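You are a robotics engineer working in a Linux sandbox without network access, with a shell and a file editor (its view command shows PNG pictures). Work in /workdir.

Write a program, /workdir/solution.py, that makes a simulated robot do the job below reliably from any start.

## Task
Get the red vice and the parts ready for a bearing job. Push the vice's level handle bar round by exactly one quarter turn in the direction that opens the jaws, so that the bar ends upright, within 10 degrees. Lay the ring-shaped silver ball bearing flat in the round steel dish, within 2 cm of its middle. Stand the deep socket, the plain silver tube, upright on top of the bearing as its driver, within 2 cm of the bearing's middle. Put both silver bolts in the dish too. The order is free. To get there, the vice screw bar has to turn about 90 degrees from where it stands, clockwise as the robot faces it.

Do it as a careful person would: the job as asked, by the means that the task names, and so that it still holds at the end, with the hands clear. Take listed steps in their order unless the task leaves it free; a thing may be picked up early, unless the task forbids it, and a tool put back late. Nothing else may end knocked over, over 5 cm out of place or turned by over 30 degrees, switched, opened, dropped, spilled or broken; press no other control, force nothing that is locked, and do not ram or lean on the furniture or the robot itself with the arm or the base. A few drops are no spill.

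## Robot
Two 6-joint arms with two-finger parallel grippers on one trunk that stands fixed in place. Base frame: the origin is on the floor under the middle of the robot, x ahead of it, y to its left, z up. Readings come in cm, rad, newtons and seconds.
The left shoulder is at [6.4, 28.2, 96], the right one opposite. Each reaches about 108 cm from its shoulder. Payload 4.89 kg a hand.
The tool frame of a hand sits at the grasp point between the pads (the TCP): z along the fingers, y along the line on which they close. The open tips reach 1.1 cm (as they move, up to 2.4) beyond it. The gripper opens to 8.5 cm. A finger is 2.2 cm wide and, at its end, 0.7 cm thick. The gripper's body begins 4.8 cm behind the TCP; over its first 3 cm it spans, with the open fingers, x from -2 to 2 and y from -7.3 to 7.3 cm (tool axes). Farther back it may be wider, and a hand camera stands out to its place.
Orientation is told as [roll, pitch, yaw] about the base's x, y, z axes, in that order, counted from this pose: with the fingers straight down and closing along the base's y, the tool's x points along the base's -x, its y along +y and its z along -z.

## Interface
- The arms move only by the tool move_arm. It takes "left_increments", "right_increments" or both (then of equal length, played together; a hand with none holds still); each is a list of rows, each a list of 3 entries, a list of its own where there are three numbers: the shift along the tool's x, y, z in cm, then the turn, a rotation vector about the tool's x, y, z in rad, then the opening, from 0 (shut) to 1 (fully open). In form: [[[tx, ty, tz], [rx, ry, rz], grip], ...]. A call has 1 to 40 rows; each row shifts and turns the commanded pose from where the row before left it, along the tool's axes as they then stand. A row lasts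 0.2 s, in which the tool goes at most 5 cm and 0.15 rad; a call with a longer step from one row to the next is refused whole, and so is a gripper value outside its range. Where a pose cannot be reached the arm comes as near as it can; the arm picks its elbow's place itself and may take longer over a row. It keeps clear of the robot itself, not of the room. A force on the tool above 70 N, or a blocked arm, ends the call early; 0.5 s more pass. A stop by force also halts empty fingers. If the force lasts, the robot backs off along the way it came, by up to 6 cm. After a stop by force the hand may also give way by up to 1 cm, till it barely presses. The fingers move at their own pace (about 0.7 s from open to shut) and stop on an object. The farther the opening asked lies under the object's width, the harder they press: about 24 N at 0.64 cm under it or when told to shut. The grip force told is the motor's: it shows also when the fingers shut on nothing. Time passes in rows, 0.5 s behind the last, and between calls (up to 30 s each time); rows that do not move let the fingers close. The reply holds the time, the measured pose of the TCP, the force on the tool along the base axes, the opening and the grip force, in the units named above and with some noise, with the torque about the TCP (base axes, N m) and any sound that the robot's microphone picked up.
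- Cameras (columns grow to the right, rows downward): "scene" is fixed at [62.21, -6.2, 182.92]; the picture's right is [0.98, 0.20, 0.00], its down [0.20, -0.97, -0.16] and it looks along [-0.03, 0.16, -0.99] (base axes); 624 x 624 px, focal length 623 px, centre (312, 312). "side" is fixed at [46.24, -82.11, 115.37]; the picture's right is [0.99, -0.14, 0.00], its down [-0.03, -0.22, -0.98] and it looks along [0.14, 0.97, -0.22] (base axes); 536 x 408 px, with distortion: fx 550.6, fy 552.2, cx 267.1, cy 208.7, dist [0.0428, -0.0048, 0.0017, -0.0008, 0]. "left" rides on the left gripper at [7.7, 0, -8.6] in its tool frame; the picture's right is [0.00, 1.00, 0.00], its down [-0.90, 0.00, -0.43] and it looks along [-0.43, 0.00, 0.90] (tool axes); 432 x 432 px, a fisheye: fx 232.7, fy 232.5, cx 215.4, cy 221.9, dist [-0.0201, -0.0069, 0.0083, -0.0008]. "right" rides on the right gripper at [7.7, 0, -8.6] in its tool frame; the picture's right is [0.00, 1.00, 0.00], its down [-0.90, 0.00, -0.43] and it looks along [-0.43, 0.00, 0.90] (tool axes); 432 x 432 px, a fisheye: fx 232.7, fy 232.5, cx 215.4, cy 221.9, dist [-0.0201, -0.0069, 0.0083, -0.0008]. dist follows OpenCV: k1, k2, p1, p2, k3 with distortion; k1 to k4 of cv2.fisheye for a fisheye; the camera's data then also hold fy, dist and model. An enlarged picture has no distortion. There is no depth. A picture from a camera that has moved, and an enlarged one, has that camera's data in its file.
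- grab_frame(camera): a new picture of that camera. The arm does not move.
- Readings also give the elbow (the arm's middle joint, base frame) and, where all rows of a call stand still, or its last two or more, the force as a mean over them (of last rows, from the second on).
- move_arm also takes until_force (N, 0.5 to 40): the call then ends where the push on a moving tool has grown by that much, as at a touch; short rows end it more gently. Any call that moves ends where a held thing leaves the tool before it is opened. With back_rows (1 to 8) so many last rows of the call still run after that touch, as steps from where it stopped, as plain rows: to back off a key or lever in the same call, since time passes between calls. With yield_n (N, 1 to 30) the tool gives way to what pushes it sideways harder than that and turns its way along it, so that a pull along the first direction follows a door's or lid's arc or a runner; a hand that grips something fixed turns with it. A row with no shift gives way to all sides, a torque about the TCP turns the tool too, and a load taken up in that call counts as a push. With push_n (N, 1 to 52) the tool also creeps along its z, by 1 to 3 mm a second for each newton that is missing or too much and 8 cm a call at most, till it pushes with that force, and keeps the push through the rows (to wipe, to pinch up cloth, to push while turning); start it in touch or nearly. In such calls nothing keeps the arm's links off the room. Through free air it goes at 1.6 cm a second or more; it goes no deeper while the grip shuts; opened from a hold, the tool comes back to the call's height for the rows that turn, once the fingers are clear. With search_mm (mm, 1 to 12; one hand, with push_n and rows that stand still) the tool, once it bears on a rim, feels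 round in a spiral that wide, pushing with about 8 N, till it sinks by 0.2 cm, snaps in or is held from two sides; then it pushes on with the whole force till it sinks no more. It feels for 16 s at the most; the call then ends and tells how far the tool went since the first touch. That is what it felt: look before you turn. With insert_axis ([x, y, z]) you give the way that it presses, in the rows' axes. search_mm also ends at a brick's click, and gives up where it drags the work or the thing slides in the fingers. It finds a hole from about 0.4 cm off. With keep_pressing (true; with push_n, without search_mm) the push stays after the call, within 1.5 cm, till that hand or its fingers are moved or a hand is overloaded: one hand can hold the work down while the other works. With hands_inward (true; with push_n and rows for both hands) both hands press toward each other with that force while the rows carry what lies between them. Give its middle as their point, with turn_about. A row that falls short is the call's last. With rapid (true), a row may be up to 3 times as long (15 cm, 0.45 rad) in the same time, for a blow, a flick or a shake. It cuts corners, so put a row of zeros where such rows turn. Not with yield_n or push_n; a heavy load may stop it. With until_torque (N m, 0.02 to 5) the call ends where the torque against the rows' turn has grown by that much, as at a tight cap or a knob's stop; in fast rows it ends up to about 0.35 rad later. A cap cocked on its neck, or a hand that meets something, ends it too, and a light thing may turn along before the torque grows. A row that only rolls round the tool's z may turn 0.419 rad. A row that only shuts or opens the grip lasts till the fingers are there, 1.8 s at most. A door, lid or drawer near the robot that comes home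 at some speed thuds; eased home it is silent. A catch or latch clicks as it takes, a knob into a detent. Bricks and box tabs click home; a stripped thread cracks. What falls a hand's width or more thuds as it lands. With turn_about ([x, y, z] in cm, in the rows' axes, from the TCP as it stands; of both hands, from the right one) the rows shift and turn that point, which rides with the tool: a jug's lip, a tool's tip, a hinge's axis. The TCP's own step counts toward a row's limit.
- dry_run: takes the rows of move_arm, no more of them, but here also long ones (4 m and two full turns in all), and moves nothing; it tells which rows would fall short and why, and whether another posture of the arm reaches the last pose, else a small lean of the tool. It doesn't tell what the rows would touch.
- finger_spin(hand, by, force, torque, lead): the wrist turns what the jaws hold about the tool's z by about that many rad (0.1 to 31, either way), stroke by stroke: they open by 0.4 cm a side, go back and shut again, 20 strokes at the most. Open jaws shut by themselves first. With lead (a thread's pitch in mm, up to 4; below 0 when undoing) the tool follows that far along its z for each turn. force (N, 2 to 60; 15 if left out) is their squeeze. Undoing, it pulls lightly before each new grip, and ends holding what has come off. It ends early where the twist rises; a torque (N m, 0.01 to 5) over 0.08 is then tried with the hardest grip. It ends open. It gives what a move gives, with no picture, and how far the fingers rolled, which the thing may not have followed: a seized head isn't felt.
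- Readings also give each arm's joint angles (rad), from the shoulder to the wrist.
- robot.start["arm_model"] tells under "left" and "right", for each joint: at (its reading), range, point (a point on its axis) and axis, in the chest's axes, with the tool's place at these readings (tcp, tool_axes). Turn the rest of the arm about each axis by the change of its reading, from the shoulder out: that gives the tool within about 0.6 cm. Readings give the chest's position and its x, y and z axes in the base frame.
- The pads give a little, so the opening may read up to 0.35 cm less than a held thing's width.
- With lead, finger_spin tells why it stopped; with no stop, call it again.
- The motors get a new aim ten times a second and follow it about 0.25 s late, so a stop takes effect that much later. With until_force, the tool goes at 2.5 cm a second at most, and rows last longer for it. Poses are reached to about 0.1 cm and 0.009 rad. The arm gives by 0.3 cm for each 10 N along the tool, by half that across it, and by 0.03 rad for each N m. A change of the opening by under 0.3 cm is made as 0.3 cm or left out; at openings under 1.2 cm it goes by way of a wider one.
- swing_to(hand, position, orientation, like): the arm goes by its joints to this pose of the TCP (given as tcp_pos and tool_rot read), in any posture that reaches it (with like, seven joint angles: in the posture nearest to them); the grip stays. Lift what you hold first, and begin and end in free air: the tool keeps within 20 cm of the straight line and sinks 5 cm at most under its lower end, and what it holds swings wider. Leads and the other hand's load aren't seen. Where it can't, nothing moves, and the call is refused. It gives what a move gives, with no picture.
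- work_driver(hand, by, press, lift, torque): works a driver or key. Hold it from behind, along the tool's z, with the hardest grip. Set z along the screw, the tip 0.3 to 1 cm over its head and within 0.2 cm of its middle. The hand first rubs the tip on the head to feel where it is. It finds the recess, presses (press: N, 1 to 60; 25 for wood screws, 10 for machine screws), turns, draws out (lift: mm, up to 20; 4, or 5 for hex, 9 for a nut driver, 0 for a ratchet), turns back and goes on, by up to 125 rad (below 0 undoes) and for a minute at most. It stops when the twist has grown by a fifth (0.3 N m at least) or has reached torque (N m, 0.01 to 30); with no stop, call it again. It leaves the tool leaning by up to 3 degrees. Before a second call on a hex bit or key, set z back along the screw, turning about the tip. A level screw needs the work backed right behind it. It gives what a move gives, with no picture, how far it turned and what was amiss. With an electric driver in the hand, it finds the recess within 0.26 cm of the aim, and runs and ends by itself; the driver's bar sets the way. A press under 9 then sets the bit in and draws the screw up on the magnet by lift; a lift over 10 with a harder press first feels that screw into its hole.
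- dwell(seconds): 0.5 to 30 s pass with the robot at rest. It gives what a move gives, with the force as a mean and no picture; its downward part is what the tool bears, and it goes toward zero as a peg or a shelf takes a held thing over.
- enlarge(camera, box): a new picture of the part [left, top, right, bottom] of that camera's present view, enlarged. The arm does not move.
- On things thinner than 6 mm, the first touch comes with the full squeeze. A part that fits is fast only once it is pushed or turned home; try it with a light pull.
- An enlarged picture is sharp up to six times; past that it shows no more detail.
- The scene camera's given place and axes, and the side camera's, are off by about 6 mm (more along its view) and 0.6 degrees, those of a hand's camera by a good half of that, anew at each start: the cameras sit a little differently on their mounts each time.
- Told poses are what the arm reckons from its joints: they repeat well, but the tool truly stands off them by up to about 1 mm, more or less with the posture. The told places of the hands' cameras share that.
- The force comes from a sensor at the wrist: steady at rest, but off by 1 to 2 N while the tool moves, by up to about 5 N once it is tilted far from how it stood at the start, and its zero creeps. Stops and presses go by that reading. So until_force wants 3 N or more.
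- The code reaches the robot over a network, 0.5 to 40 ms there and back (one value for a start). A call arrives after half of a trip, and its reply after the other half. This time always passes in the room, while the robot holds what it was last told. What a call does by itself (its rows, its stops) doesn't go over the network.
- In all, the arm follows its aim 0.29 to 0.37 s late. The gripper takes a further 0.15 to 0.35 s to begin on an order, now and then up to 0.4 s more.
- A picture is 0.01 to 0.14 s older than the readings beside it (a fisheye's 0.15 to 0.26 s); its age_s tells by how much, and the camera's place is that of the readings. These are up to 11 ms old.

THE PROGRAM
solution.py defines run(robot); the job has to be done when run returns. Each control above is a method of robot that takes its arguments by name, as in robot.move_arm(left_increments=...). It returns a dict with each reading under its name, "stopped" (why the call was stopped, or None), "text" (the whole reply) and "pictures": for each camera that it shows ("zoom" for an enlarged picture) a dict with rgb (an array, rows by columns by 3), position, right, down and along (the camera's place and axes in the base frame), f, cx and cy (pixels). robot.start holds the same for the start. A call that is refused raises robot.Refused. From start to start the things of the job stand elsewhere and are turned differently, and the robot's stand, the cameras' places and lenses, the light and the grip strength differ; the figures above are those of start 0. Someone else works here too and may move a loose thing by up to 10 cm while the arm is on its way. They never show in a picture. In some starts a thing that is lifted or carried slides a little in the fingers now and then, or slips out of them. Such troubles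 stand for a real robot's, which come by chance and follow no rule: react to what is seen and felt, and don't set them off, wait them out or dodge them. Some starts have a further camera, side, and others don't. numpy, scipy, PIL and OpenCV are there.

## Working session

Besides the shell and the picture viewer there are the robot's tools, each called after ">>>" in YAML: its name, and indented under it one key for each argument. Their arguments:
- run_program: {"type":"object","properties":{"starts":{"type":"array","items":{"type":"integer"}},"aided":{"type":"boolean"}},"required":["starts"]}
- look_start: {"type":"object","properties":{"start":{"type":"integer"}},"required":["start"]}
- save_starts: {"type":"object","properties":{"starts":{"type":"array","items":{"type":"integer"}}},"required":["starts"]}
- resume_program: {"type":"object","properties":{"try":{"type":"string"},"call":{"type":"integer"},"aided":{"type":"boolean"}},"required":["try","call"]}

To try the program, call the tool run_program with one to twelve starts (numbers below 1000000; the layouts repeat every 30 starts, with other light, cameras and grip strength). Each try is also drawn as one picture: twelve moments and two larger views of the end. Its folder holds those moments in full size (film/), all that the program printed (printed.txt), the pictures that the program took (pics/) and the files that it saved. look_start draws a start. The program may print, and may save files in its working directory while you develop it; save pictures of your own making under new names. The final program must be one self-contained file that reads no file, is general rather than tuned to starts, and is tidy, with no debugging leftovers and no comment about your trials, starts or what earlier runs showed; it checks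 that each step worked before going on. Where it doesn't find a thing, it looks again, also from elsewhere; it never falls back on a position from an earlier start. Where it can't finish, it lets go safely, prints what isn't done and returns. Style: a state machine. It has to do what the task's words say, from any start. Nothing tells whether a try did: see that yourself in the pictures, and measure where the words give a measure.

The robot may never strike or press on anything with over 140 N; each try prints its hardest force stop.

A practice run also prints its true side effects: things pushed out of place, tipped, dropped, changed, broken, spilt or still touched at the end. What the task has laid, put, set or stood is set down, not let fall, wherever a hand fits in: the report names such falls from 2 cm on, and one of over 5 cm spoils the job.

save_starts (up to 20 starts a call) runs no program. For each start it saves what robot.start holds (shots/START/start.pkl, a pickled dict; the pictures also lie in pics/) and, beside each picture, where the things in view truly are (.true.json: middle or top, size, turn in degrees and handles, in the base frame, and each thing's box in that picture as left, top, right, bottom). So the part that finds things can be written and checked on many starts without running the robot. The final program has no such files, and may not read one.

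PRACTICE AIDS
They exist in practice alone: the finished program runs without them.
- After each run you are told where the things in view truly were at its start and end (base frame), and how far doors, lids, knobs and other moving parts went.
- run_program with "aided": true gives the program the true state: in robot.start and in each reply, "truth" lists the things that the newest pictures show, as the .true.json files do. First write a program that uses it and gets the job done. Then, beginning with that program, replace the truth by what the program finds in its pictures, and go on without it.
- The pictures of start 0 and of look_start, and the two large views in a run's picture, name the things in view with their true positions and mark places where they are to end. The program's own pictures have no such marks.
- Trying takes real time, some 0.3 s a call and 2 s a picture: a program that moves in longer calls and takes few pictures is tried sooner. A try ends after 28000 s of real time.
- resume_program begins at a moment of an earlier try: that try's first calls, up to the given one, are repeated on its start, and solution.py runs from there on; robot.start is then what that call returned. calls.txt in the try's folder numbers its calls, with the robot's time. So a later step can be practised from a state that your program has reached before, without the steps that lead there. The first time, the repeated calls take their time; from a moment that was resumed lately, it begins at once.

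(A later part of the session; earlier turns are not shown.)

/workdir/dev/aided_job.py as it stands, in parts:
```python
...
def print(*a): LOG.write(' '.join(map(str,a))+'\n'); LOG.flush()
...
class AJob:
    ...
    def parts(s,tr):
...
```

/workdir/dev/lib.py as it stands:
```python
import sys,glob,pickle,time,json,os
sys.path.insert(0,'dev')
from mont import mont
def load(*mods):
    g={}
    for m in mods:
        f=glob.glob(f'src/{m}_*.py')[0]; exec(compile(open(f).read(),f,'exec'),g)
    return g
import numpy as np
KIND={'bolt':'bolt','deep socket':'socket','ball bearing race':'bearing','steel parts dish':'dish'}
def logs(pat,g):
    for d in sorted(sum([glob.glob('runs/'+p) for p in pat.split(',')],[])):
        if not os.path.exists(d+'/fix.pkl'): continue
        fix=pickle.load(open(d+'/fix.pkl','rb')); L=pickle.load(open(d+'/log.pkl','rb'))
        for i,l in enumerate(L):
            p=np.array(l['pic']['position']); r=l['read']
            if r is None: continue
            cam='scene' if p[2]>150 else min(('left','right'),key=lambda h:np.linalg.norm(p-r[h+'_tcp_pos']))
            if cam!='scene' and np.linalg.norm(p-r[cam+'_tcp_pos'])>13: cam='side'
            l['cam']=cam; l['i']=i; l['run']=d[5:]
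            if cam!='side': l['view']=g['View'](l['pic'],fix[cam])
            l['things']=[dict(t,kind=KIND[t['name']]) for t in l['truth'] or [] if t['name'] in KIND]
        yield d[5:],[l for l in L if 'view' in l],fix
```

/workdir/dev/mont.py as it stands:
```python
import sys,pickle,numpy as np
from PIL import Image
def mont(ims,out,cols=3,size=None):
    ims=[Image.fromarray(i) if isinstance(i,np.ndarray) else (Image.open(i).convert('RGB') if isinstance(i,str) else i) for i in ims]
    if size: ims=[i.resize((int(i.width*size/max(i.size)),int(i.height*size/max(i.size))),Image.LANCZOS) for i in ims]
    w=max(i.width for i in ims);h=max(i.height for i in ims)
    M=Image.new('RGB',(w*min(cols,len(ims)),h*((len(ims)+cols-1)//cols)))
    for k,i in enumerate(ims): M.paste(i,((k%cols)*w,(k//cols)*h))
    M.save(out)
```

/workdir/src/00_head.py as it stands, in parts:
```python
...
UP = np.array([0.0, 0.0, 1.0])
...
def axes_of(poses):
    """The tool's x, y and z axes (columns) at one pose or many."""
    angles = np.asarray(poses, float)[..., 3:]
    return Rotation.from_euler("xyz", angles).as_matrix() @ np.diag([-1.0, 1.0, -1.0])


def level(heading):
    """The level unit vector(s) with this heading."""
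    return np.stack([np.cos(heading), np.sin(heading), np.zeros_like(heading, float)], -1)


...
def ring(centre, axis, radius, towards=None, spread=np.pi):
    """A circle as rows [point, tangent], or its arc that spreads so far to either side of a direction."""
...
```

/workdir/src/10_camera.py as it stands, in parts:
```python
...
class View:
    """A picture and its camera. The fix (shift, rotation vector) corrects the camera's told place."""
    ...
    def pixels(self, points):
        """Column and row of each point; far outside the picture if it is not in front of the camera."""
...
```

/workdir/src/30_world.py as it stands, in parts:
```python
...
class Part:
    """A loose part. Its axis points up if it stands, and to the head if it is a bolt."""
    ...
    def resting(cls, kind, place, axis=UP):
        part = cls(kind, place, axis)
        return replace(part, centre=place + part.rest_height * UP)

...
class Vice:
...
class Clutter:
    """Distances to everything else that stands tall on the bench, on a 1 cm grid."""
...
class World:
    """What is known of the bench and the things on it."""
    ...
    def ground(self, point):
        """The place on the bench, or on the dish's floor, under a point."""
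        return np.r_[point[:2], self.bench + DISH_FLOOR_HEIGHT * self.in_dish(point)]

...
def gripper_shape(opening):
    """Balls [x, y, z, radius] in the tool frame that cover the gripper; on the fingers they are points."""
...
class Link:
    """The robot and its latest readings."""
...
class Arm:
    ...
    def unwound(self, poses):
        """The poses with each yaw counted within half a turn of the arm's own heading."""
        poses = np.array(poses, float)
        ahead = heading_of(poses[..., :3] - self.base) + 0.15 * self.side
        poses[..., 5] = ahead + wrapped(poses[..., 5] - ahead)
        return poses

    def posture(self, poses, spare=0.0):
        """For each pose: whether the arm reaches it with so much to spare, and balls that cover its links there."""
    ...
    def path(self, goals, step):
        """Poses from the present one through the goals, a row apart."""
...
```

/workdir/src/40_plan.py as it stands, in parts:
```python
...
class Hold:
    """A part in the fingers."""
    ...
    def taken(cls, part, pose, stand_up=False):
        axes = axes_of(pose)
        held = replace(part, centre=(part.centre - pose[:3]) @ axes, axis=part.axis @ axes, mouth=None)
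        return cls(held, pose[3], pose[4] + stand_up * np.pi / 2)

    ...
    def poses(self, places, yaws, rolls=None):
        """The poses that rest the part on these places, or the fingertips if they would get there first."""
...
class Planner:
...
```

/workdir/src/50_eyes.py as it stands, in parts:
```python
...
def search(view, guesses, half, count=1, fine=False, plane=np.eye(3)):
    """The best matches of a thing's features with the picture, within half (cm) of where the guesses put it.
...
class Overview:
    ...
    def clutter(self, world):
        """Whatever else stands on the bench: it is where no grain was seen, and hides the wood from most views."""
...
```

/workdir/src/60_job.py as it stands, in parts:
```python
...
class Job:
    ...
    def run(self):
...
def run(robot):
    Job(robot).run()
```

```bash
cd /workdir; python dev/brief.py '012_*' | cut -c1-900; echo; grep -v '^      pic' runs/012_start10/log.txt | cut -c1-260 | tail -n 52
```

```text
012_start10 cali(79.89) T1.59 feel(79.98) turn_bar>turn_bar | l bolt DISH 1.2 <slip> | r bolt DISH 2.3 T0.68 | l bolt DISH 1.2 T0.82 | l bearing DISH 0.9 T0.94 | l socket DISH 0.0 <slip> | r socket~ bench 0.6 approach>choose | r socket~ bench 0.9 T1.14 | l socket~ bench 0.3 approach>choose | l socket~ bench 1.1 <slip> | l socket~ bench 0.3 approach>choose | l socket~ bench 1.6 T1.29 | l socket DISH 0.0 aim>replan | REl socket DISH 0.0 aim>replan | REl socket bench 0.0 | REl socket bench 0.0 T1.31 set_down>replan | REl socket bench 0.0 T1.31 set_down>replan | REl socket bench 0.0 T1.3 set_down>replan | REl socket bench 0.0 T1.27 set_down>replan | REl socket bench 0.0 T1.29 set_down>replan | REl socket bench 0.0 T1.28 set_down>replan replan>finish T28.83 finish>None[617 cpu 136]
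    Not done: the socket upright on the bearing.
012_start12 cali(79.94) T1.55 feel(79.99) turn_bar>turn_bar | l bolt DISH 1.2 T0.82 | l bolt DISH 1.3 T0.96 | l bearing DISH 1.4 T0.92 | l socket DISH 0.6 T0.92 choose>finish finish>None[311 cpu 58]
    The job is done.
012_start13 cali(80.27) T1.34 feel(80.11) turn_bar>turn_bar | l bolt DISH 2.4 T0.78 | r bolt bench 1.5 T1.01 | l bolt DISH 1.2 T0.96 | l bearing DISH 0.7 T0.95 | l socket DISH 0.2 T0.9 choose>finish finish>None[381 cpu 80]
    The job is done.
012_start14 cali(79.81) T1.61 feel(79.93) turn_bar>turn_bar | l bolt DISH 4.3 T1.0 | l bolt DISH 1.2 T0.82 | l bearing DISH 0.3 T0.91 | l socket DISH 0.1 T0.79 choose>finish finish>None[309 cpu 61]
    The job is done.
012_start15 cali(79.82) T1.66 feel(79.98) turn_bar>turn_bar | l bolt DISH 2.4 T0.66 | l bolt DISH 7.1 approach>survey | l bolt DISH 7.8 carry>replan | REl bolt DISH 7.8 carry>replan | REl bolt DISH 7.8 carry>replan | REl bolt DISH 7.8 carry>replan | REl bolt DISH 7.8 carry>replan | REl bolt DISH 7.8 carry>replan | REl bolt DISH 7.8 carry>replan | REl bolt DISH 7.8 carry>replan | REl bolt DISH 7.8 carry>replan replan>finish T26.54 finish>None[276 cpu 62]
    Not done: both bolts in the dish; the bearing in the middle of the dish; the socket upright on the bearing.
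012_start16 cali(80.22) T1.23 feel(79.95) turn_bar>turn_bar | l bolt DISH 3.2 T0.94 | l bolt DISH 1.7 T0.85 | l bearing DISH 1.8 T0.91 | l socket DISH 0.5 T0.99 choose>finish finish>None[315 cpu 57]
    The job is done.
012_start17 cali(80.07) T1.42 feel(80.00) turn_bar>turn_bar | r bolt bench 2.2 T0.92 | l bolt DISH 1.6 grasp>survey | l bolt DISH 1.6 T0.87 | l bolt DISH 2.3 T0.89 | l bolt bench 4.8 T0.91 | l bolt DISH 1.6 T0.84 | l bolt bench 4.8 approach>survey | l bolt bench 4.9 grasp>survey | r bearing bench 0.2 T0.98 | r bearing bench 0.0 T0.87 | r bearing bench 0.0 T0.85 | r bearing bench 0.0 T0.93 | r bearing bench 0.0 T0.92 | r bearing bench 0.0 T0.94 | r bearing bench 0.0 T0.95 | r bearing bench 0.0 T0.94 | r bearing bench 0.0 T0.86 | r bearing bench 0.0 T0.85 | r bearing bench 0.0 T0.92 | r bearing bench 0.0 T0.93 | r bearing bench 0.0 T0.95 | r bearing bench 0.0 T0.91 | r bearing bench 0.0 T0.85 | r bearing bench 0.0 T0.89 | r bearing bench 0.0 T0.92 | r bearing bench 0.0 T0.9 | r bearing bench 0.0 T0.87 | r bearing bench 0.0 T0.85 | r bearing bench 0.0 T0.89 | r bearing bench 0.0 T0.84 choos
    Not done: the bearing in the middle of the dish; the socket upright on the bearing.
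012_start31 cali(79.93) T1.64 feel(80.07) turn_bar>turn_bar | l bolt DISH 2.5 approach>survey | l bolt DISH 4.3 T0.9 | l bolt DISH 4.3 T1.03 | l bearing DISH 2.9 <slip> | l bearing DISH 1.7 grasp>survey | l bearing DISH 1.9 T0.88 | l socket DISH 0.4 T0.92 choose>finish finish>None[390 cpu 62]
    The job is done.

choose>approach [443 cpu 116] left socket~[78.05, -5.07, 81.23] h56 s0.35 bench [79.04, -3.55, 82.81, 0.0, -0.52, -2.15] open 4.2 -> [79.24, -4.12, 84.79, 0.0, 1.05, -2.09] cost 1.1
approach>grasp [452 cpu 116] socket~[78.3, -4.72, 81.23] h56 s0.41 | truth g race[86.9, 15.5, 82.0] y-9 t0 s dish[86.9, 15.6, 82.1] y160 t0 socket[78.1, -4.8, 81.2] y-33 t90 bolt[90.6, 14.3, 82.3] y64 t0 bolt[82.9, 16.7, 82.0] y75 t119
grasp>carry [462 cpu 116] w 2.35
    stop left stopped in row 4 (left hand): the held thing left the tool; the comman err [0.02, 0.73, -1.72] w 0.0 F [-0.6, 0.1, 0.9]
carry>recover [466 cpu 116] 
recover>survey [468 cpu 117] 
survey>choose [474 cpu 132] dish[86.74, 15.57] bearing[86.74, 15.52, 81.98] h0 s0.71 bolt[90.29, 14.47, 82.23] h-113 s0.47 bolt[82.84, 16.72, 82.23] h-106 s0.47 socket~[74.89, -3.05, 81.23] h53 s0.55
choose>approach [474 cpu 132] left socket~[74.89, -3.05, 81.23] h53 s0.55 bench [73.8, -4.5, 82.81, 0.0, -0.52, 0.93] open 4.2 -> [74.82, -3.37, 84.79, 0.0, 1.05, 1.05] cost 0.3
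approach>choose [497 cpu 132] socket~[74.89, -3.05, 81.23] h53 s0.55 | truth g race[86.9, 15.5, 82.0] y-9 t0 s dish[86.9, 15.6, 82.1] y160 t0 socket[75.0, -3.1, 81.2] y-36 t90 bolt[90.6, 14.3, 82.3] y64 t0 bolt[82.9, 16.7, 82.0] y75 t119
choose>approach [497 cpu 133] left socket~[74.94, -3.35, 81.23] h53 s0.35 bench [76.04, -1.9, 82.81, 0.0, -0.52, -2.22] open 4.2 -> [72.66, -9.54, 84.79, 0.0, 1.05, -2.62] cost 1.6
approach>grasp [506 cpu 133] socket~[75.14, -3.0, 81.23] h55 s0.41 | truth g race[86.9, 15.5, 82.0] y-9 t0 s dish[86.9, 15.6, 82.1] y160 t0 socket[75.0, -3.1, 81.2] y-36 t90 bolt[90.6, 14.3, 82.3] y64 t0 bolt[82.9, 16.7, 82.0] y75 t119
grasp>carry [516 cpu 133] w 2.35
carry>set_down [521 cpu 133] 
    stop left stopped in row 12 (left hand): TOUCH; the commanded pose now lies on t err [-0.07, -0.03, 1.29] w 2.31 F [1.1, 0.0, 1.3]
set_down>survey [532 cpu 133] 
survey>choose [539 cpu 135] dish[86.74, 15.57] bearing[86.74, 15.52, 81.98] h0 s0.71 bolt[90.29, 14.47, 82.23] h-113 s0.47 bolt[82.84, 16.72, 82.23] h-106 s0.47 socket[73.97, -8.57, 82.98] h0 s0.73
choose>approach [539 cpu 135] left socket[73.97, -8.57, 82.98] h0 s0.73 DISH [73.97, -8.57, 85.58, 0.0, 0.0, -0.52] open 4.2 -> [86.74, 15.52, 88.18, 0.0, 0.0, -0.52] cost 0.0
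approach>grasp [548 cpu 135] socket[74.02, -8.67, 82.98] h0 s0.73 | truth g race[86.9, 15.5, 82.0] y-9 t0 s dish[86.9, 15.6, 82.1] y160 t0 socket[74.1, -8.7, 83.0] y9 t0 bolt[90.6, 14.3, 82.3] y64 t0 bolt[82.9, 16.7, 82.0] y75 t119
grasp>carry [558 cpu 135] w 2.40
carry>aim [562 cpu 135] 
aim>replan [562 cpu 135] socket[74.02, -8.67, 82.98] h0 s0.73 | truth g race[90.4, 22.8, 82.0] y-8 t0 s dish[90.4, 23.0, 82.1] y161 t0 socket[86.8, 15.3, 86.6] y-7 t3 bolt[94.1, 21.7, 82.3] y65 t0 bolt[86.5, 23.9, 82.0] y76 t119
replan>carry [562 cpu 135] left socket[74.02, -8.67, 82.98] h0 s0.73 DISH [74.02, -8.67, 85.58, 0.0, 0.0, -0.52] open 4.2 -> [90.41, 22.69, 88.18, 0.0, 0.0, -0.52] cost 0.0
carry>aim [565 cpu 135] 
aim>replan [565 cpu 136] socket[74.02, -8.67, 82.98] h0 s0.73 | truth g race[94.0, 30.0, 82.0] y-7 t0 s dish[94.0, 30.2, 82.1] y162 t0 socket[90.5, 22.5, 86.9] y-7 t3 bolt[97.7, 29.0, 82.3] y65 t0 bolt[90.0, 31.1, 82.0] y77 t119
replan>replan [565 cpu 136] left socket[74.02, -8.67, 82.98] h0 s0.73 bench [74.02, -8.67, 85.58, 0.0, 0.0, -0.52] open 4.2 -> [93.91, 29.85, 88.18, 0.0, 0.0, 0.0] cost 0.0
replan>carry [565 cpu 136] left socket[74.02, -8.67, 82.98] h0 s0.73 bench [74.02, -8.67, 85.58, 0.0, 0.0, -0.52] open 4.2 -> [86.03, 15.26, 85.58, 0.0, 0.0, -0.52] cost 0.0
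carry>set_down [568 cpu 136] 
    stop left stopped in row 5 (left hand): TOUCH; the commanded pose now lies on th err [0.03, -0.03, 1.31] w 2.31 F [0.2, 0.2, 0.4]
set_down>replan [572 cpu 136] 
replan>carry [572 cpu 136] left socket[74.02, -8.67, 82.98] h0 s0.73 bench [74.02, -8.67, 85.58, 0.0, 0.0, -0.52] open 4.2 -> [86.03, 15.26, 85.58, 0.0, 0.0, -0.0] cost 0.0
carry>set_down [575 cpu 136] 
    stop left stopped in row 5 (left hand): TOUCH; the commanded pose now lies on th err [0.05, 0.02, 1.31] w 2.31 F [0.1, 0.1, 0.9]
set_down>replan [580 cpu 136] 
replan>carry [580 cpu 136] left socket[74.02, -8.67, 82.98] h0 s0.73 bench [74.02, -8.67, 85.58, 0.0, 0.0, -0.52] open 4.2 -> [84.03, 15.26, 85.58, 0.0, 0.0, 0.0] cost 0.0
carry>set_down [582 cpu 136] 
    stop left stopped in row 5 (left hand): TOUCH; the commanded pose now lies on th err [0.02, -0.04, 1.3] w 2.31 F [0.2, -0.1, 0.6]
set_down>replan [586 cpu 136] 
replan>carry [586 cpu 136] left socket[74.02, -8.67, 82.98] h0 s0.73 bench [74.02, -8.67, 85.58, 0.0, 0.0, -0.52] open 4.2 -> [84.03, 15.26, 85.58, 0.0, 0.0, -0.52] cost 0.0
carry>set_down [589 cpu 136] 
    stop left stopped in row 5 (left hand): TOUCH; the commanded pose now lies on th err [0.03, -0.05, 1.27] w 2.31 F [-0.4, 0.2, 0.9]
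set_down>replan [593 cpu 136] 
replan>carry [593 cpu 136] left socket[74.02, -8.67, 82.98] h0 s0.73 bench [74.02, -8.67, 85.58, 0.0, 0.0, -0.52] open 4.2 -> [84.03, 13.26, 85.58, 0.0, 0.0, -0.52] cost 0.0
carry>set_down [595 cpu 136] 
    stop left stopped in row 5 (left hand): TOUCH; the commanded pose now lies on th err [0.08, -0.05, 1.29] w 2.31 F [-0.2, 0.1, 1.2]
set_down>replan [599 cpu 136] 
replan>carry [599 cpu 136] left socket[74.02, -8.67, 82.98] h0 s0.73 bench [74.02, -8.67, 85.58, 0.0, 0.0, -0.52] open 4.2 -> [84.03, 13.26, 85.58, 0.0, 0.0, -0.0] cost 0.0
carry>set_down [602 cpu 136] 
    stop left stopped in row 5 (left hand): TOUCH; the commanded pose now lies on th err [0.11, -0.02, 1.28] w 2.31 F [-0.5, 0.0, 0.2]
set_down>replan [606 cpu 136] 
replan>finish [606 cpu 136] left socket[74.02, -8.67, 82.98] h0 s0.73 bench [74.02, -8.67, 85.58, 0.0, 0.0, -0.52] open 4.2 -> [84.03, 13.26, 85.58, 0.0, 0.0, -0.0] cost 0.0
    stop left stopped in row 6 (left hand): TOUCH; the commanded pose now lies on th err [0.03, -0.01, 28.83] w 2.31 F [-0.1, -0.5, 1.1]
finish>None [617 cpu 136] 
```

```bash
cd /workdir; grep -v '^      pic' runs/012_start10/log.txt | cut -c1-250 | sed -n '/socket.*DISH/,/\[443/p' | head -n 22; echo ==== 15; grep -v '^      pic' runs/012_start15/log.txt | cut -c1-250 | sed -n '17,30p'; echo ==== 17;  grep -v '^      pic' runs/012_start17/log.txt | cut -c1-270 | grep -E '^(choose|survey|grasp>s|approach>s|    stop.*F .*[1-9][0-9]\.)' | sed -n '8,24p'
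```

```text
choose>approach [329 cpu 79] left socket[76.72, -3.05, 82.98] h0 s0.72 DISH [76.72, -3.05, 85.58, 0.0, 0.0, -0.52] open 4.2 -> [86.79, 15.47, 88.18, 0.0, 0.0, -0.52] cost 0.0
approach>grasp [338 cpu 79] socket[76.77, -3.2, 82.98] h0 s0.72 | truth g race[86.9, 15.5, 82.0] y-8 t0 s dish[86.9, 15.6, 82.1] y161 t0 socket[76.9, -3.1, 83.0] y-118 t0 bolt[90.6, 14.3, 82.3] y64 t0 bolt[82.9, 16.6, 82.0] y75 t119
grasp>carry [347 cpu 80] w 2.49
    stop left stopped in row 7 (left hand): the held thing left the tool; the comman err [-5.37, -10.2, -0.9] w 0.0 F [-0.6, -0.6, 0.2]
carry>recover [352 cpu 80] 
recover>survey [354 cpu 80] 
survey>choose [359 cpu 98] dish[86.74, 15.52] bearing[86.79, 15.47, 81.98] h0 s0.72 bolt[82.89, 16.67, 82.23] h-106 s0.47 bolt[90.34, 14.47, 82.23] h-113 s0.45 socket~[82.13, 6.35, 81.23] h66 s0.68
choose>approach [359 cpu 98] right socket~[82.13, 6.35, 81.23] h66 s0.68 bench [81.28, 4.36, 82.73, 0.0, -0.7, 1.17] open 4.2 -> [74.03, -7.24, 85.14, 0.0, 0.87, 1.57] cost 0.6
approach>choose [385 cpu 99] socket~[82.13, 6.35, 81.23] h66 s0.68 | truth g race[86.9, 15.5, 82.0] y-8 t0 s dish[86.9, 15.6, 82.1] y161 t0 socket[82.3, 6.3, 81.2] y-24 t90 bolt[90.6, 14.3, 82.3] y64 t0 bolt[82.9, 16.6, 82.0] y75 t119
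choose>approach [385 cpu 99] right socket~[82.08, 6.35, 81.23] h66 s0.64 bench [82.03, 6.23, 82.67, 0.0, -0.09, 1.17] open 4.2 -> [77.96, -4.85, 82.67, 0.0, -0.09, 1.0] cost 0.9
approach>grasp [390 cpu 99] socket~[82.08, 6.4, 81.23] h66 s0.56 | truth g race[86.9, 15.5, 82.0] y-8 t0 s dish[86.9, 15.6, 82.1] y161 t0 socket[82.3, 6.3, 81.2] y-24 t90 bolt[90.6, 14.3, 82.3] y64 t0 bolt[82.9, 16.6, 82.0] y75 t119
grasp>carry [400 cpu 100] w 2.44
carry>set_down [403 cpu 100] 
    stop right stopped in row 14 (right hand): TOUCH; the commanded pose now lies on  err [0.07, -0.03, 1.14] w 2.44 F [0.1, -0.1, 1.3]
set_down>survey [414 cpu 100] 
survey>choose [419 cpu 115] dish[86.74, 15.57] bearing[86.74, 15.52, 81.98] h0 s0.71 bolt[90.29, 14.47, 82.23] h-113 s0.47 bolt[82.84, 16.72, 82.23] h-106 s0.47 socket~[78.0, -4.77, 81.23] h56 s0.57
choose>approach [419 cpu 115] left socket~[78.0, -4.77, 81.23] h56 s0.57 bench [77.01, -6.29, 82.81, 0.0, -0.52, 0.99] open 4.2 -> [76.82, -5.37, 84.79, 0.0, 1.05, 1.05] cost 0.3
approach>choose [443 cpu 116] socket~[78.0, -4.77, 81.23] h56 s0.57 | truth g race[86.9, 15.5, 82.0] y-9 t0 s dish[86.9, 15.6, 82.1] y160 t0 socket[78.1, -4.8, 81.2] y-33 t90 bolt[90.6, 14.3, 82.3] y64 t0 bolt[82.9, 16.7, 82.0] y75 t119
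choose>approach [539 cpu 135] left socket[73.97, -8.57, 82.98] h0 s0.73 DISH [73.97, -8.57, 85.58, 0.0, 0.0, -0.52] open 4.2 -> [86.74, 15.52, 88.18, 0.0, 0.0, -0.52] cost 0.0
approach>grasp [548 cpu 135] socket[74.02, -8.67, 82.98] h0 s0.73 | truth g race[86.9, 15.5, 82.0] y-9 t0 s dish[86.9, 15.6, 82.1] y160 t0 socket[74.1, -8.7, 83.0] y9 t0 bolt[90.6, 14.3, 82.3] y64 t0 bolt[82.9, 16.7, 82.0] y75 t119
grasp>carry [558 cpu 135] w 2.40
carry>aim [562 cpu 135] 
==== 15
survey>choose [188 cpu 49] dish[99.82, 18.47] bolt[103.32, 16.72, 82.23] h70 s0.52 socket[68.32, -5.36, 82.98] h0 s0.71 bearing[78.05, -14.51, 80.58] h0 s0.81 bolt[94.88, -6.06, 80.83] h137 s0.48
choose>approach [188 cpu 53] left bolt[94.88, -6.06, 80.83] h137 s0.48 DISH [94.03, -5.49, 82.99, 0.07, -0.44, -0.75] open 2.7 -> [97.04, 19.74, 84.38, -0.1, -0.44, 1.08] cost 7.1
approach>survey [203 cpu 53] bolt[94.88, -6.06, 80.83] h137 s0.48 | truth g race[78.2, -14.5, 80.6] y-104 t0 s dish[100.0, 18.7, 82.1] y-92 t0 socket[68.4, -5.3, 83.0] y121 t0 bolt[103.7, 16.9, 82.3] y-111 t0 bolt[95.0, -5.9, 80.9] y-42 t0
survey>choose [209 cpu 57] dish[99.82, 18.47] bolt[103.32, 16.72, 82.23] h70 s0.52 socket[68.32, -5.36, 82.98] h0 s0.71 bearing[78.05, -14.51, 80.58] h0 s0.81 bolt[94.88, -6.06, 80.83] h137 s0.48
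choose>approach [209 cpu 60] left bolt[94.88, -6.06, 80.83] h137 s0.48 DISH [94.03, -5.49, 82.99, -0.07, 0.44, 2.39] open 2.7 -> [97.04, 19.74, 84.38, 0.1, 0.44, -2.07] cost 7.8
approach>grasp [224 cpu 61] bolt[95.43, -6.66, 80.83] h-39 s0.38 | truth g race[78.2, -14.5, 80.6] y-104 t0 s dish[100.0, 18.7, 82.1] y-92 t0 socket[68.4, -5.3, 83.0] y121 t0 bolt[103.7, 16.9, 82.3] y-111 t0 bolt[95.0, -5.9, 80.9] y-42 t0
grasp>carry [234 cpu 61] w 0.99
carry>replan [237 cpu 61] 
replan>carry [237 cpu 61] left bolt[95.43, -6.66, 80.83] h-39 s0.38 DISH [94.55, -6.14, 82.99, -0.07, 0.44, 2.44] open 2.7 -> [96.57, 19.09, 84.94, 0.21, 0.44, -1.82] cost 7.8
carry>replan [240 cpu 61] 
replan>carry [240 cpu 61] left bolt[95.43, -6.66, 80.83] h-39 s0.38 DISH [94.55, -6.14, 82.99, -0.07, 0.44, 2.44] open 2.7 -> [96.1, 18.43, 84.98, 0.1, 0.44, -2.07] cost 7.8
carry>replan [243 cpu 61] 
replan>carry [243 cpu 61] left bolt[95.43, -6.66, 80.83] h-39 s0.38 DISH [94.55, -6.14, 82.99, -0.07, 0.44, 2.44] open 2.7 -> [97.04, 19.74, 84.38, 0.1, 0.44, -2.07] cost 7.8
carry>replan [246 cpu 61] 
==== 17
choose>approach [229 cpu 89] left bolt[69.43, -11.6, 80.85] h140 s0.58 DISH [69.7, -11.82, 82.8, 0.0, 0.17, -0.7] open 2.7 -> [86.35, 29.39, 84.27, -0.21, 0.17, -1.72] cost 1.6
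survey>choose [293 cpu 93] dish[89.55, 29.24] bolt[85.75, 29.89, 82.25] h83 s0.42 bearing[68.31, -20.75, 80.6] h0 s0.87 socket[77.25, -5.66, 83.0] h0 s0.75 bolt[85.35, 10.96, 80.85] h-163 s0.53
choose>approach [293 cpu 105] left bolt[85.35, 10.96, 80.85] h-163 s0.53 DISH [84.84, 10.8, 82.85, 0.0, 0.26, -2.84] open 2.7 -> [92.61, 28.24, 84.32, 0.21, 0.26, -1.72] cost 2.3
survey>choose [348 cpu 108] dish[89.55, 29.24] bolt[85.7, 29.84, 82.25] h83 s0.42 bolt[93.3, 28.64, 82.25] h-100 s0.39 bearing[68.31, -20.75, 80.6] h0 s0.87 socket[77.25, -5.66, 83.0] h0 s0.75
choose>approach [348 cpu 113] left bolt[85.7, 29.84, 82.25] h83 s0.42 bench [85.97, 29.42, 84.46, -0.14, 0.17, -1.69] open 2.7 -> [83.89, 12.74, 83.06, -0.14, 0.17, -0.36] cost 4.8
survey>choose [390 cpu 117] dish[89.55, 29.24] bolt[93.3, 28.64, 82.25] h-100 s0.39 bearing[68.31, -20.75, 80.6] h0 s0.87 socket[77.25, -5.66, 83.0] h0 s0.75 bolt[83.62, 12.49, 80.85] h160 s0.62
choose>approach [390 cpu 122] left bolt[83.62, 12.49, 80.85] h160 s0.62 DISH [83.95, 12.37, 82.8, 0.0, 0.17, -0.35] open 2.7 -> [86.35, 29.39, 84.27, -0.21, 0.17, -1.72] cost 1.6
survey>choose [436 cpu 125] dish[89.55, 29.24] bolt[85.65, 29.89, 82.25] h83 s0.42 bolt[93.3, 28.64, 82.25] h-100 s0.38 bearing[68.31, -20.75, 80.6] h0 s0.87 socket[77.25, -5.66, 83.0] h0 s0.75
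choose>approach [436 cpu 130] left bolt[85.65, 29.89, 82.25] h83 s0.42 bench [86.11, 29.64, 84.5, -0.21, 0.09, -1.69] open 2.7 -> [85.76, 12.97, 83.1, -0.21, 0.09, -0.35] cost 4.8
approach>survey [450 cpu 131] bolt[85.65, 29.89, 82.25] h83 s0.42 | truth g race[68.3, -20.6, 80.6] y-21 t0 s dish[89.5, 29.4, 82.1] y26 t0 socket[77.3, -5.5, 83.0] y117 t0 bolt[85.7, 30.0, 82.3] y-97 t0 bolt[93.4, 28.6, 82.3] y77 t0
survey>choose [456 cpu 132] dish[89.55, 29.24] bolt[85.65, 29.89, 82.25] h83 s0.42 bolt[93.3, 28.64, 82.25] h-100 s0.38 bearing[68.31, -20.75, 80.6] h0 s0.87 socket[77.25, -5.66, 83.0] h0 s0.75
choose>approach [456 cpu 137] left bolt[85.65, 29.89, 82.25] h83 s0.42 bench [86.11, 29.64, 84.5, 0.21, -0.09, 1.45] open 2.7 -> [85.06, 12.2, 83.1, 0.21, -0.09, -0.35] cost 4.9
grasp>survey [481 cpu 138] w 2.69
survey>choose [485 cpu 139] dish[89.55, 29.24] bolt[85.5, 29.99, 82.25] h87 s0.42 bolt[93.3, 28.64, 82.25] h-100 s0.39 bearing[68.31, -20.75, 80.6] h0 s0.87 socket[77.25, -5.66, 83.0] h0 s0.75
choose>approach [485 cpu 141] right bearing[68.31, -20.75, 80.6] h0 s0.87 bench [68.31, -20.75, 82.46, 0.0, 0.0, 0.26] open 5.7 -> [69.41, -15.41, 82.46, 0.0, 0.0, 0.52] cost 0.2
survey>choose [520 cpu 142] dish[89.55, 29.24] bolt[85.5, 29.94, 82.25] h87 s0.42 bolt[93.3, 28.64, 82.25] h-100 s0.39 socket[77.25, -5.66, 83.0] h0 s0.75 bearing[69.42, -15.53, 80.6] h0 s0.86
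choose>approach [520 cpu 144] right bearing[69.42, -15.53, 80.6] h0 s0.86 bench [69.42, -15.53, 82.46, 0.0, 0.0, 0.52] open 5.7 -> [69.41, -15.41, 82.46, 0.0, 0.0, 0.52] cost 0.0
```

View /workdir/runs/012_start17/film.png

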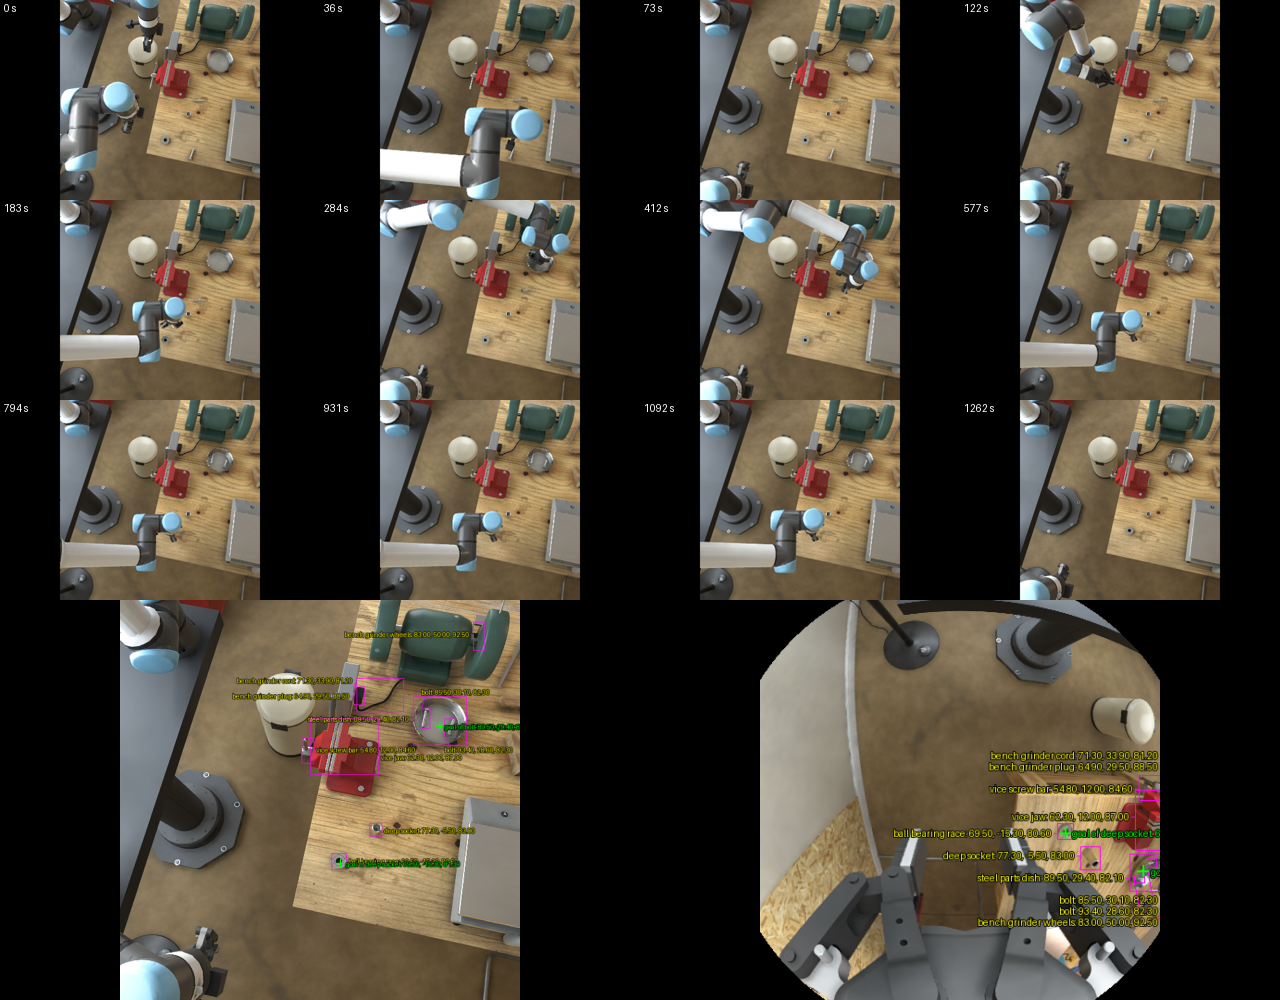

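```bash
cd /workdir; cat > dev/env.py <<'E'
import sys; sys.path.insert(0,'dev')
from lib import *
import cv2
G=load('00','10','30','40','50','60'); globals().update(G)
class FakeArm(Arm):
    pose=None
def env(run,vy,dish,parts):
    W=pickle.load(open(f'runs/{run}/world.pkl','rb'))
    class R: start=pickle.load(open('shots/%d/start.pkl'%(int(run.split('start')[1])%30%20),'rb'))
    link=Link(R); arms=[FakeArm(link,'left'),FakeArm(link,'right')]
    w=World(W['bench'],cv2.convexHull(W['marks'][:,:2].astype(np.float32))[:,0],Vice(np.array([54.8,vy,84.6]),0.),Clutter(*W['clutter']),np.r_[dish,W['bench']])
    for k,x,y,*h in parts: w.parts.append(Part.resting(k,w.ground(np.array([x,y,0.])),level(np.radians(h[0])) if h else UP))
    return w,arms,Planner(w,arms)
def why(arm,w,pose,opening,load=None,ignore=()):
    ok,links=arm.posture(pose[None]); shape=gripper_shape(opening)
    pts=np.r_[pose[:3]+shape[:,:3]@axes_of(pose).T,links[0]]; rad=np.r_[shape[:,3],np.full(links.shape[1],5.)]
    out=[]
    for name,f in [('vice',w.vice.distance),('clutter',w.clutter.distance),('dish',w.dish_distance)]+[(p.kind,p.distance) for p in w.parts if p not in ignore]:
        g=f(pts)-rad; i=g.argmin()
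        if g[i]<1.5: out.append('%s %.2f@%s'%(name,g[i],np.round(shape[i,:3],1).tolist() if i<len(shape) else 'link%d'%(i-len(shape))))
    return ('' if ok[0] else 'UNREACH ')+'; '.join(out)
def show(m): return None if m is None else '%s %s %s -> %s cost %.1f'%(m.arm.name,'DISH' if m.to_dish else 'bench',np.round(m.grasp,2).tolist(),np.round(m.place,2).tolist(),m.cost)
E
cat > /tmp/a.py <<'E'
import sys; sys.path.insert(0,'dev')
from env import *
w,arms,pl=env('012_start17',12,[89.55,29.24],[('bolt',85.7,29.84,83),('bolt',93.3,28.64,-100),('socket',77.25,-5.66),('bearing',69.4,-15.5)])
b=w.parts[-1]
for pitch in (-.35,0,.35):
    pose=np.array([69.4,-15.5,82.46,0,pitch,0]); pose[:3]=b.centre+axes_of(pose)[:,2]*-1.9
    hold=Hold.taken(b,pose)
    for yaw in np.radians([-30,-15,0,150,165,180]):
        p=arms[0].unwound(hold.poses((w.dish+1.4*UP)[None],np.array([yaw])))[0]
        print(pitch,round(np.degrees(yaw)),why(arms[0],w,p,4.8,ignore=[b]))
print(arms[0].base)
E
python /tmp/a.py
```

```text
-0.35 -30 clutter -4.45@link8; dish 1.31@[1.4, -5.6, -2.0]; bolt 0.70@[1.1, -3.9, 1.0]; bolt 1.19@[-1.1, 3.1, 2.1]
-0.35 -15 clutter -4.96@link8; dish 1.31@[1.4, 5.6, -2.0]
-0.35 0 clutter -4.84@link8; dish 1.31@[1.4, 5.6, -2.0]; bolt 1.28@[1.1, 2.4, 0.4]; bolt 1.18@[-1.1, -3.1, 2.1]
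-0.35 150 UNREACH clutter -2.15@link12; dish 1.31@[1.4, -5.6, -2.0]; bolt 1.16@[-1.1, 3.1, 2.1]; bolt 0.75@[1.1, -3.9, 1.0]
-0.35 165 UNREACH clutter -2.90@link12; dish 1.31@[1.4, -5.6, -2.0]
-0.35 180 UNREACH clutter -3.57@link12; dish 1.31@[1.4, -5.6, -2.0]; bolt 1.43@[-1.1, -3.1, 2.1]; bolt 1.09@[1.1, 2.4, 0.4]
0 -30 clutter -0.73@link10; bolt 0.99@[1.1, -3.6, 1.4]; bolt 1.04@[-1.1, 3.6, 1.4]
0 -15 clutter -0.73@link10
0 0 clutter -0.73@link10; bolt 1.43@[1.1, 3.4, 1.8]; bolt 1.19@[-1.1, -3.4, 1.8]
0 150 clutter -0.73@link10; bolt 0.99@[-1.1, 3.6, 1.4]; bolt 1.04@[1.1, -3.6, 1.4]
0 165 UNREACH clutter -0.73@link10
0 180 UNREACH clutter -0.73@link10; bolt 1.43@[-1.1, -3.4, 1.8]; bolt 1.19@[1.1, 3.4, 1.8]
0.35 -30 UNREACH clutter -2.15@link12; dish 1.31@[-1.4, 5.6, -2.0]; bolt 1.16@[1.1, -3.1, 2.1]; bolt 0.75@[-1.1, 3.9, 1.0]
0.35 -15 UNREACH clutter -2.90@link12; dish 1.31@[-1.4, -5.6, -2.0]
0.35 0 UNREACH clutter -3.57@link12; dish 1.31@[-1.4, 5.6, -2.0]; bolt 1.43@[1.1, 3.1, 2.1]; bolt 1.09@[-1.1, -2.4, 0.4]
0.35 150 clutter -4.45@link8; dish 1.31@[-1.4, 5.6, -2.0]; bolt 0.70@[-1.1, 3.9, 1.0]; bolt 1.19@[1.1, -3.1, 2.1]
0.35 165 UNREACH clutter -4.96@link8; dish 1.31@[-1.4, -5.6, -2.0]
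0.35 180 UNREACH clutter -4.84@link8; dish 1.31@[-1.4, -5.6, -2.0]; bolt 1.28@[-1.1, -2.4, 0.4]; bolt 1.18@[1.1, 3.1, 2.1]
[ 6.01 42.01 96.  ]
```

```bash
cd /workdir; python - <<'P'
import json,glob
for f in sorted(glob.glob('shots/0/pics/*.true.json'))[:4]:
    d=json.load(open(f))
    for t in (d if isinstance(d,list) else d.get('things',[])):
        if 'grinder' in t['name'] and 'wheel' in t['name']: print(f,t)
P
cat > /tmp/a.py <<'E'
import sys; sys.path.insert(0,'dev')
from env import *
w,arms,pl=env('012_start17',12,[89.55,29.24],[])
H=((w.clutter.distances<0)*(np.arange(30)+1)).max(2); c=w.clutter.corner
print(c)
np.set_printoptions(linewidth=250)
print('   ',np.round(c[1]+np.arange(int(34-c[1]),int(66-c[1]),2)).astype(int))
for i in range(0,48,2): print('%3d'%(c[0]+i),H[i,int(34-c[1]):int(66-c[1]):2])
W=pickle.load(open('runs/012_start17/world.pkl','rb'))
ims=[]
for cam,p in [W['shots'][i] for i in (1,3,4,6)]:
    v=View(p,W['fixes'][cam]); im=cv2.resize(p['rgb'],None,fx=3,fy=3,interpolation=cv2.INTER_CUBIC)
    for x in (68,72.5,93.5,98):
        for r,col in ((9,(255,255,0)),(11,(255,0,0))):
            for q in v.pixels(ring(np.array([x,50,92.5]),np.array([1.,0,0]),r)[::6,:3]): cv2.circle(im,tuple(np.round((q+.5)*3).astype(int).tolist()),1,col,-1)
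    q=np.clip((v.pixels(np.array([80,50,95.]))*3).astype(int),350,946); ims.append(im[q[1]-350:q[1]+350,q[0]-350:q[0]+350])
mont(ims,'/tmp/c.png',2)
E
python /tmp/a.py
```

```text
shots/0/pics/000_left.true.json {'name': 'bench grinder wheels', 'centre': [83.0, 50.0, 92.5], 'moves': 'turns', 'axis': [-1.0, 0.0, 0.0], 'pivot': [83.0, 50.0, 92.5], 'now': 0.0, 'shut_open': [0.0, 180.0], 'box': [310, 228, 378, 359]}
shots/0/pics/000_right.true.json {'name': 'bench grinder wheels', 'centre': [83.0, 50.0, 92.5], 'moves': 'turns', 'axis': [-1.0, 0.0, 0.0], 'pivot': [83.0, 50.0, 92.5], 'now': 0.0, 'shut_open': [0.0, 180.0], 'box': [438, 291, 463, 322]}
shots/0/pics/000_scene.true.json {'name': 'bench grinder wheels', 'centre': [83.0, 50.0, 92.5], 'moves': 'turns', 'axis': [-1.0, 0.0, 0.0], 'pivot': [83.0, 50.0, 92.5], 'now': 0.0, 'shut_open': [0.0, 180.0], 'box': [583, 41, 616, 103]}
shots/0/pics/000_side.true.json {'name': 'bench grinder wheels', 'centre': [83.0, 50.0, 92.5], 'moves': 'turns', 'axis': [-1.0, 0.0, 0.0], 'pivot': [83.0, 50.0, 92.5], 'now': 0.0, 'shut_open': [0.0, 180.0], 'box': [373, 165, 380, 191]}
[ 56.40944075 -28.39707089  80.07400263]
    [34 36 38 40 42 44 46 48 50 52 54 56 58 60 62 64]
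 56 [0 0 0 0 0 0 0 0 0 0 0 0 0 0 0 0]
 58 [0 0 0 0 0 0 0 0 0 0 0 0 0 0 0 0]
 60 [15  0  0  0  0  0  0  0  0  0  0  0  0  0  0  0]
 62 [15  0  0  0  0  0  0  0  0  0  0  0  0  0  0  0]
 64 [0 0 0 0 0 0 0 0 0 0 0 0 0 0 0 0]
 66 [ 0  0  0  0 25 26 26 26 24 23 12  0  0  0  0  0]
 68 [ 0  0  0  0 23 24 24 23 23 22 21 19 15 13  0  0]
 70 [ 0  0  0  0 19 22 22 23 23 22 21 19 15 14 11  0]
 72 [0 0 0 0 0 0 0 0 0 0 0 0 0 0 0 0]
 74 [ 0  0  0  0  0 19 19 18 18 17 15 13 10  0  0  0]
 76 [ 0  0  0  0  0 20 20 20 19 18 15 14 12 11 10 10]
 78 [ 0  0  0  0  0 21 21 20 20 19 18 16 10 10 10 10]
 80 [ 0  0  0  0  0 21 21 20 20 19 18 16 11 10 10 10]
 82 [ 0  0  0  0  0 21 21 21 20 19 18 16 12 10 10 10]
 84 [ 0  0  0  0 22 22 21 20 20 19 18 16 12 10  0  0]
 86 [ 0  0  0  0 21 21 21 19 18 18 18 15 11 10 10  0]
 88 [ 0  0  0  0 21 21 21 20 18 16 16 15 12 10 10  0]
 90 [ 0  0  0  0  0 19 19 19 19 16 15 15 11 10 10  0]
 92 [ 0  0  0  0  0 22 22 16 16 16 15 13 11 10 10  0]
 94 [ 0  0  0  0 20 23 24 24 23 23 10 10 10 10  0  0]
 96 [ 0  0  0  0 19 22 23 23 23 22 22 15 15 13  0  0]
 98 [ 0  0  0  0 18 20 22 22 22 21 21 15 14 13 11  0]
100 [ 0  0  0  0  0 14 18 19 19 19 19 15 15 12 11 10]
102 [ 0  0  0  0  0  0  0  0 11 13 13 13 13 11 10 10]
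```

View /tmp/c.png

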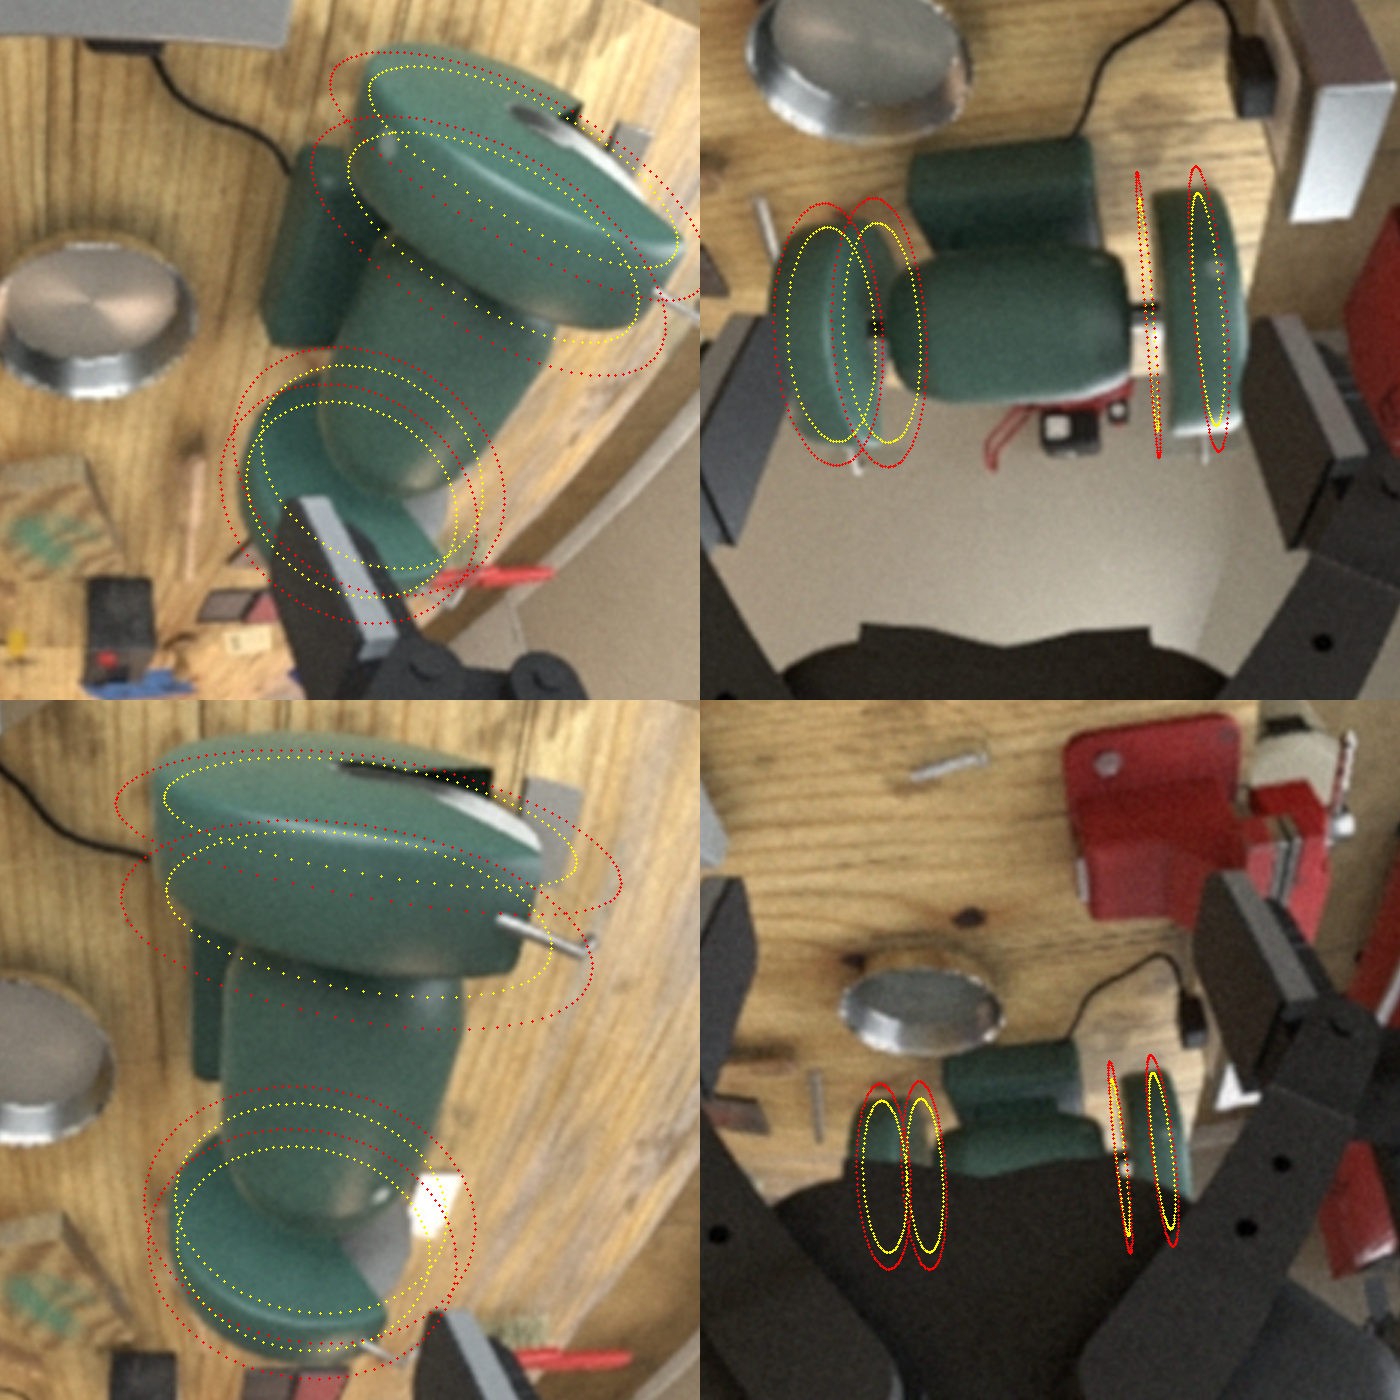

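```bash
cd /workdir; cat > dev/acc.py <<'E'
import sys,glob,re,numpy as np
NAME={'bolt':'bolt','bearing':'g race','socket':'socket','socket~':'socket'}
rows=[]
for d in sorted(sum([glob.glob('runs/'+p) for p in sys.argv[1:]],[])):
    L=[l for l in open(d+'/log.txt') if l.startswith(('choose>a','approach>'))]
    for a,b in zip(L,L[1:]):
        if a.startswith('choose') and b.startswith('approach>grasp') and 'truth' in b:
            g=lambda l:re.search(r'([a-z~]+)\[(.*?)\] h(-?\d+) s([\d.]+)',l).groups()
            k,c1,h1,s1=g(a); _,c2,h2,s2=g(b); c1=np.array(eval(c1)); c2=np.array(eval(c2))
            T=[(np.array(eval(c)),int(y)) for c,y in re.findall(NAME[k]+r'\[([^\]]*)\] y(-?\d+)',b.split('truth')[1])]
            if not T: continue
            c,y=min(T,key=lambda t:np.linalg.norm(t[0]-c1)); ax=np.array([np.cos(np.radians(y)),np.sin(np.radians(y))]); nx=ax[::-1]*[-1,1]
            w=lambda h:(int(h)-y)%360-180
            rows.append((k,d[5:],*(round(float(x),2) for x in((c1-c)[:2]@ax,(c1-c)[:2]@nx,(c2-c)[:2]@ax,(c2-c)[:2]@nx)),w(h1),w(h2),float(s1),float(s2)))
for k in NAME:
    R=[r for r in rows if r[0]==k]
    if not R: continue
    A=np.array([r[2:] for r in R]); print(k,len(R),'rms scene along/across, hand along/across',np.sqrt((A[:,:4]**2).mean(0)).round(2),'max',abs(A[:,:4]).max(0),'min scores',A[:,6:].min(0))
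    if k=='bolt': print('  heading err max scene/hand (unflipped)',abs((A[:,4:6]+90)%180-90).max(0),[r for r in R if abs(r[6])>20 or abs(r[7])>20])
E
python dev/acc.py '009_*' '011_*' '012_*'
```

```text
bolt 45 rms scene along/across, hand along/across [0.16 0.15 0.22 0.13] max [0.75 0.37 0.83 0.28] min scores [0.42 0.18]
  heading err max scene/hand (unflipped) [4. 4.] [('bolt', '012_start15', 0.02, -0.2, 0.83, -0.28, -1, -177, 0.48, 0.38)]
bearing 67 rms scene along/across, hand along/across [0.1  0.14 0.07 0.09] max [0.26 0.3  0.22 0.2 ] min scores [0.73 0.35]
socket 12 rms scene along/across, hand along/across [0.1  0.14 0.1  0.1 ] max [0.17 0.27 0.17 0.22] min scores [0.68 0.69]
socket~ 14 rms scene along/across, hand along/across [ 7.24 26.69  7.6  26.57] max [ 8.39 30.29  8.91 30.28] min scores [0.35 0.32]
```

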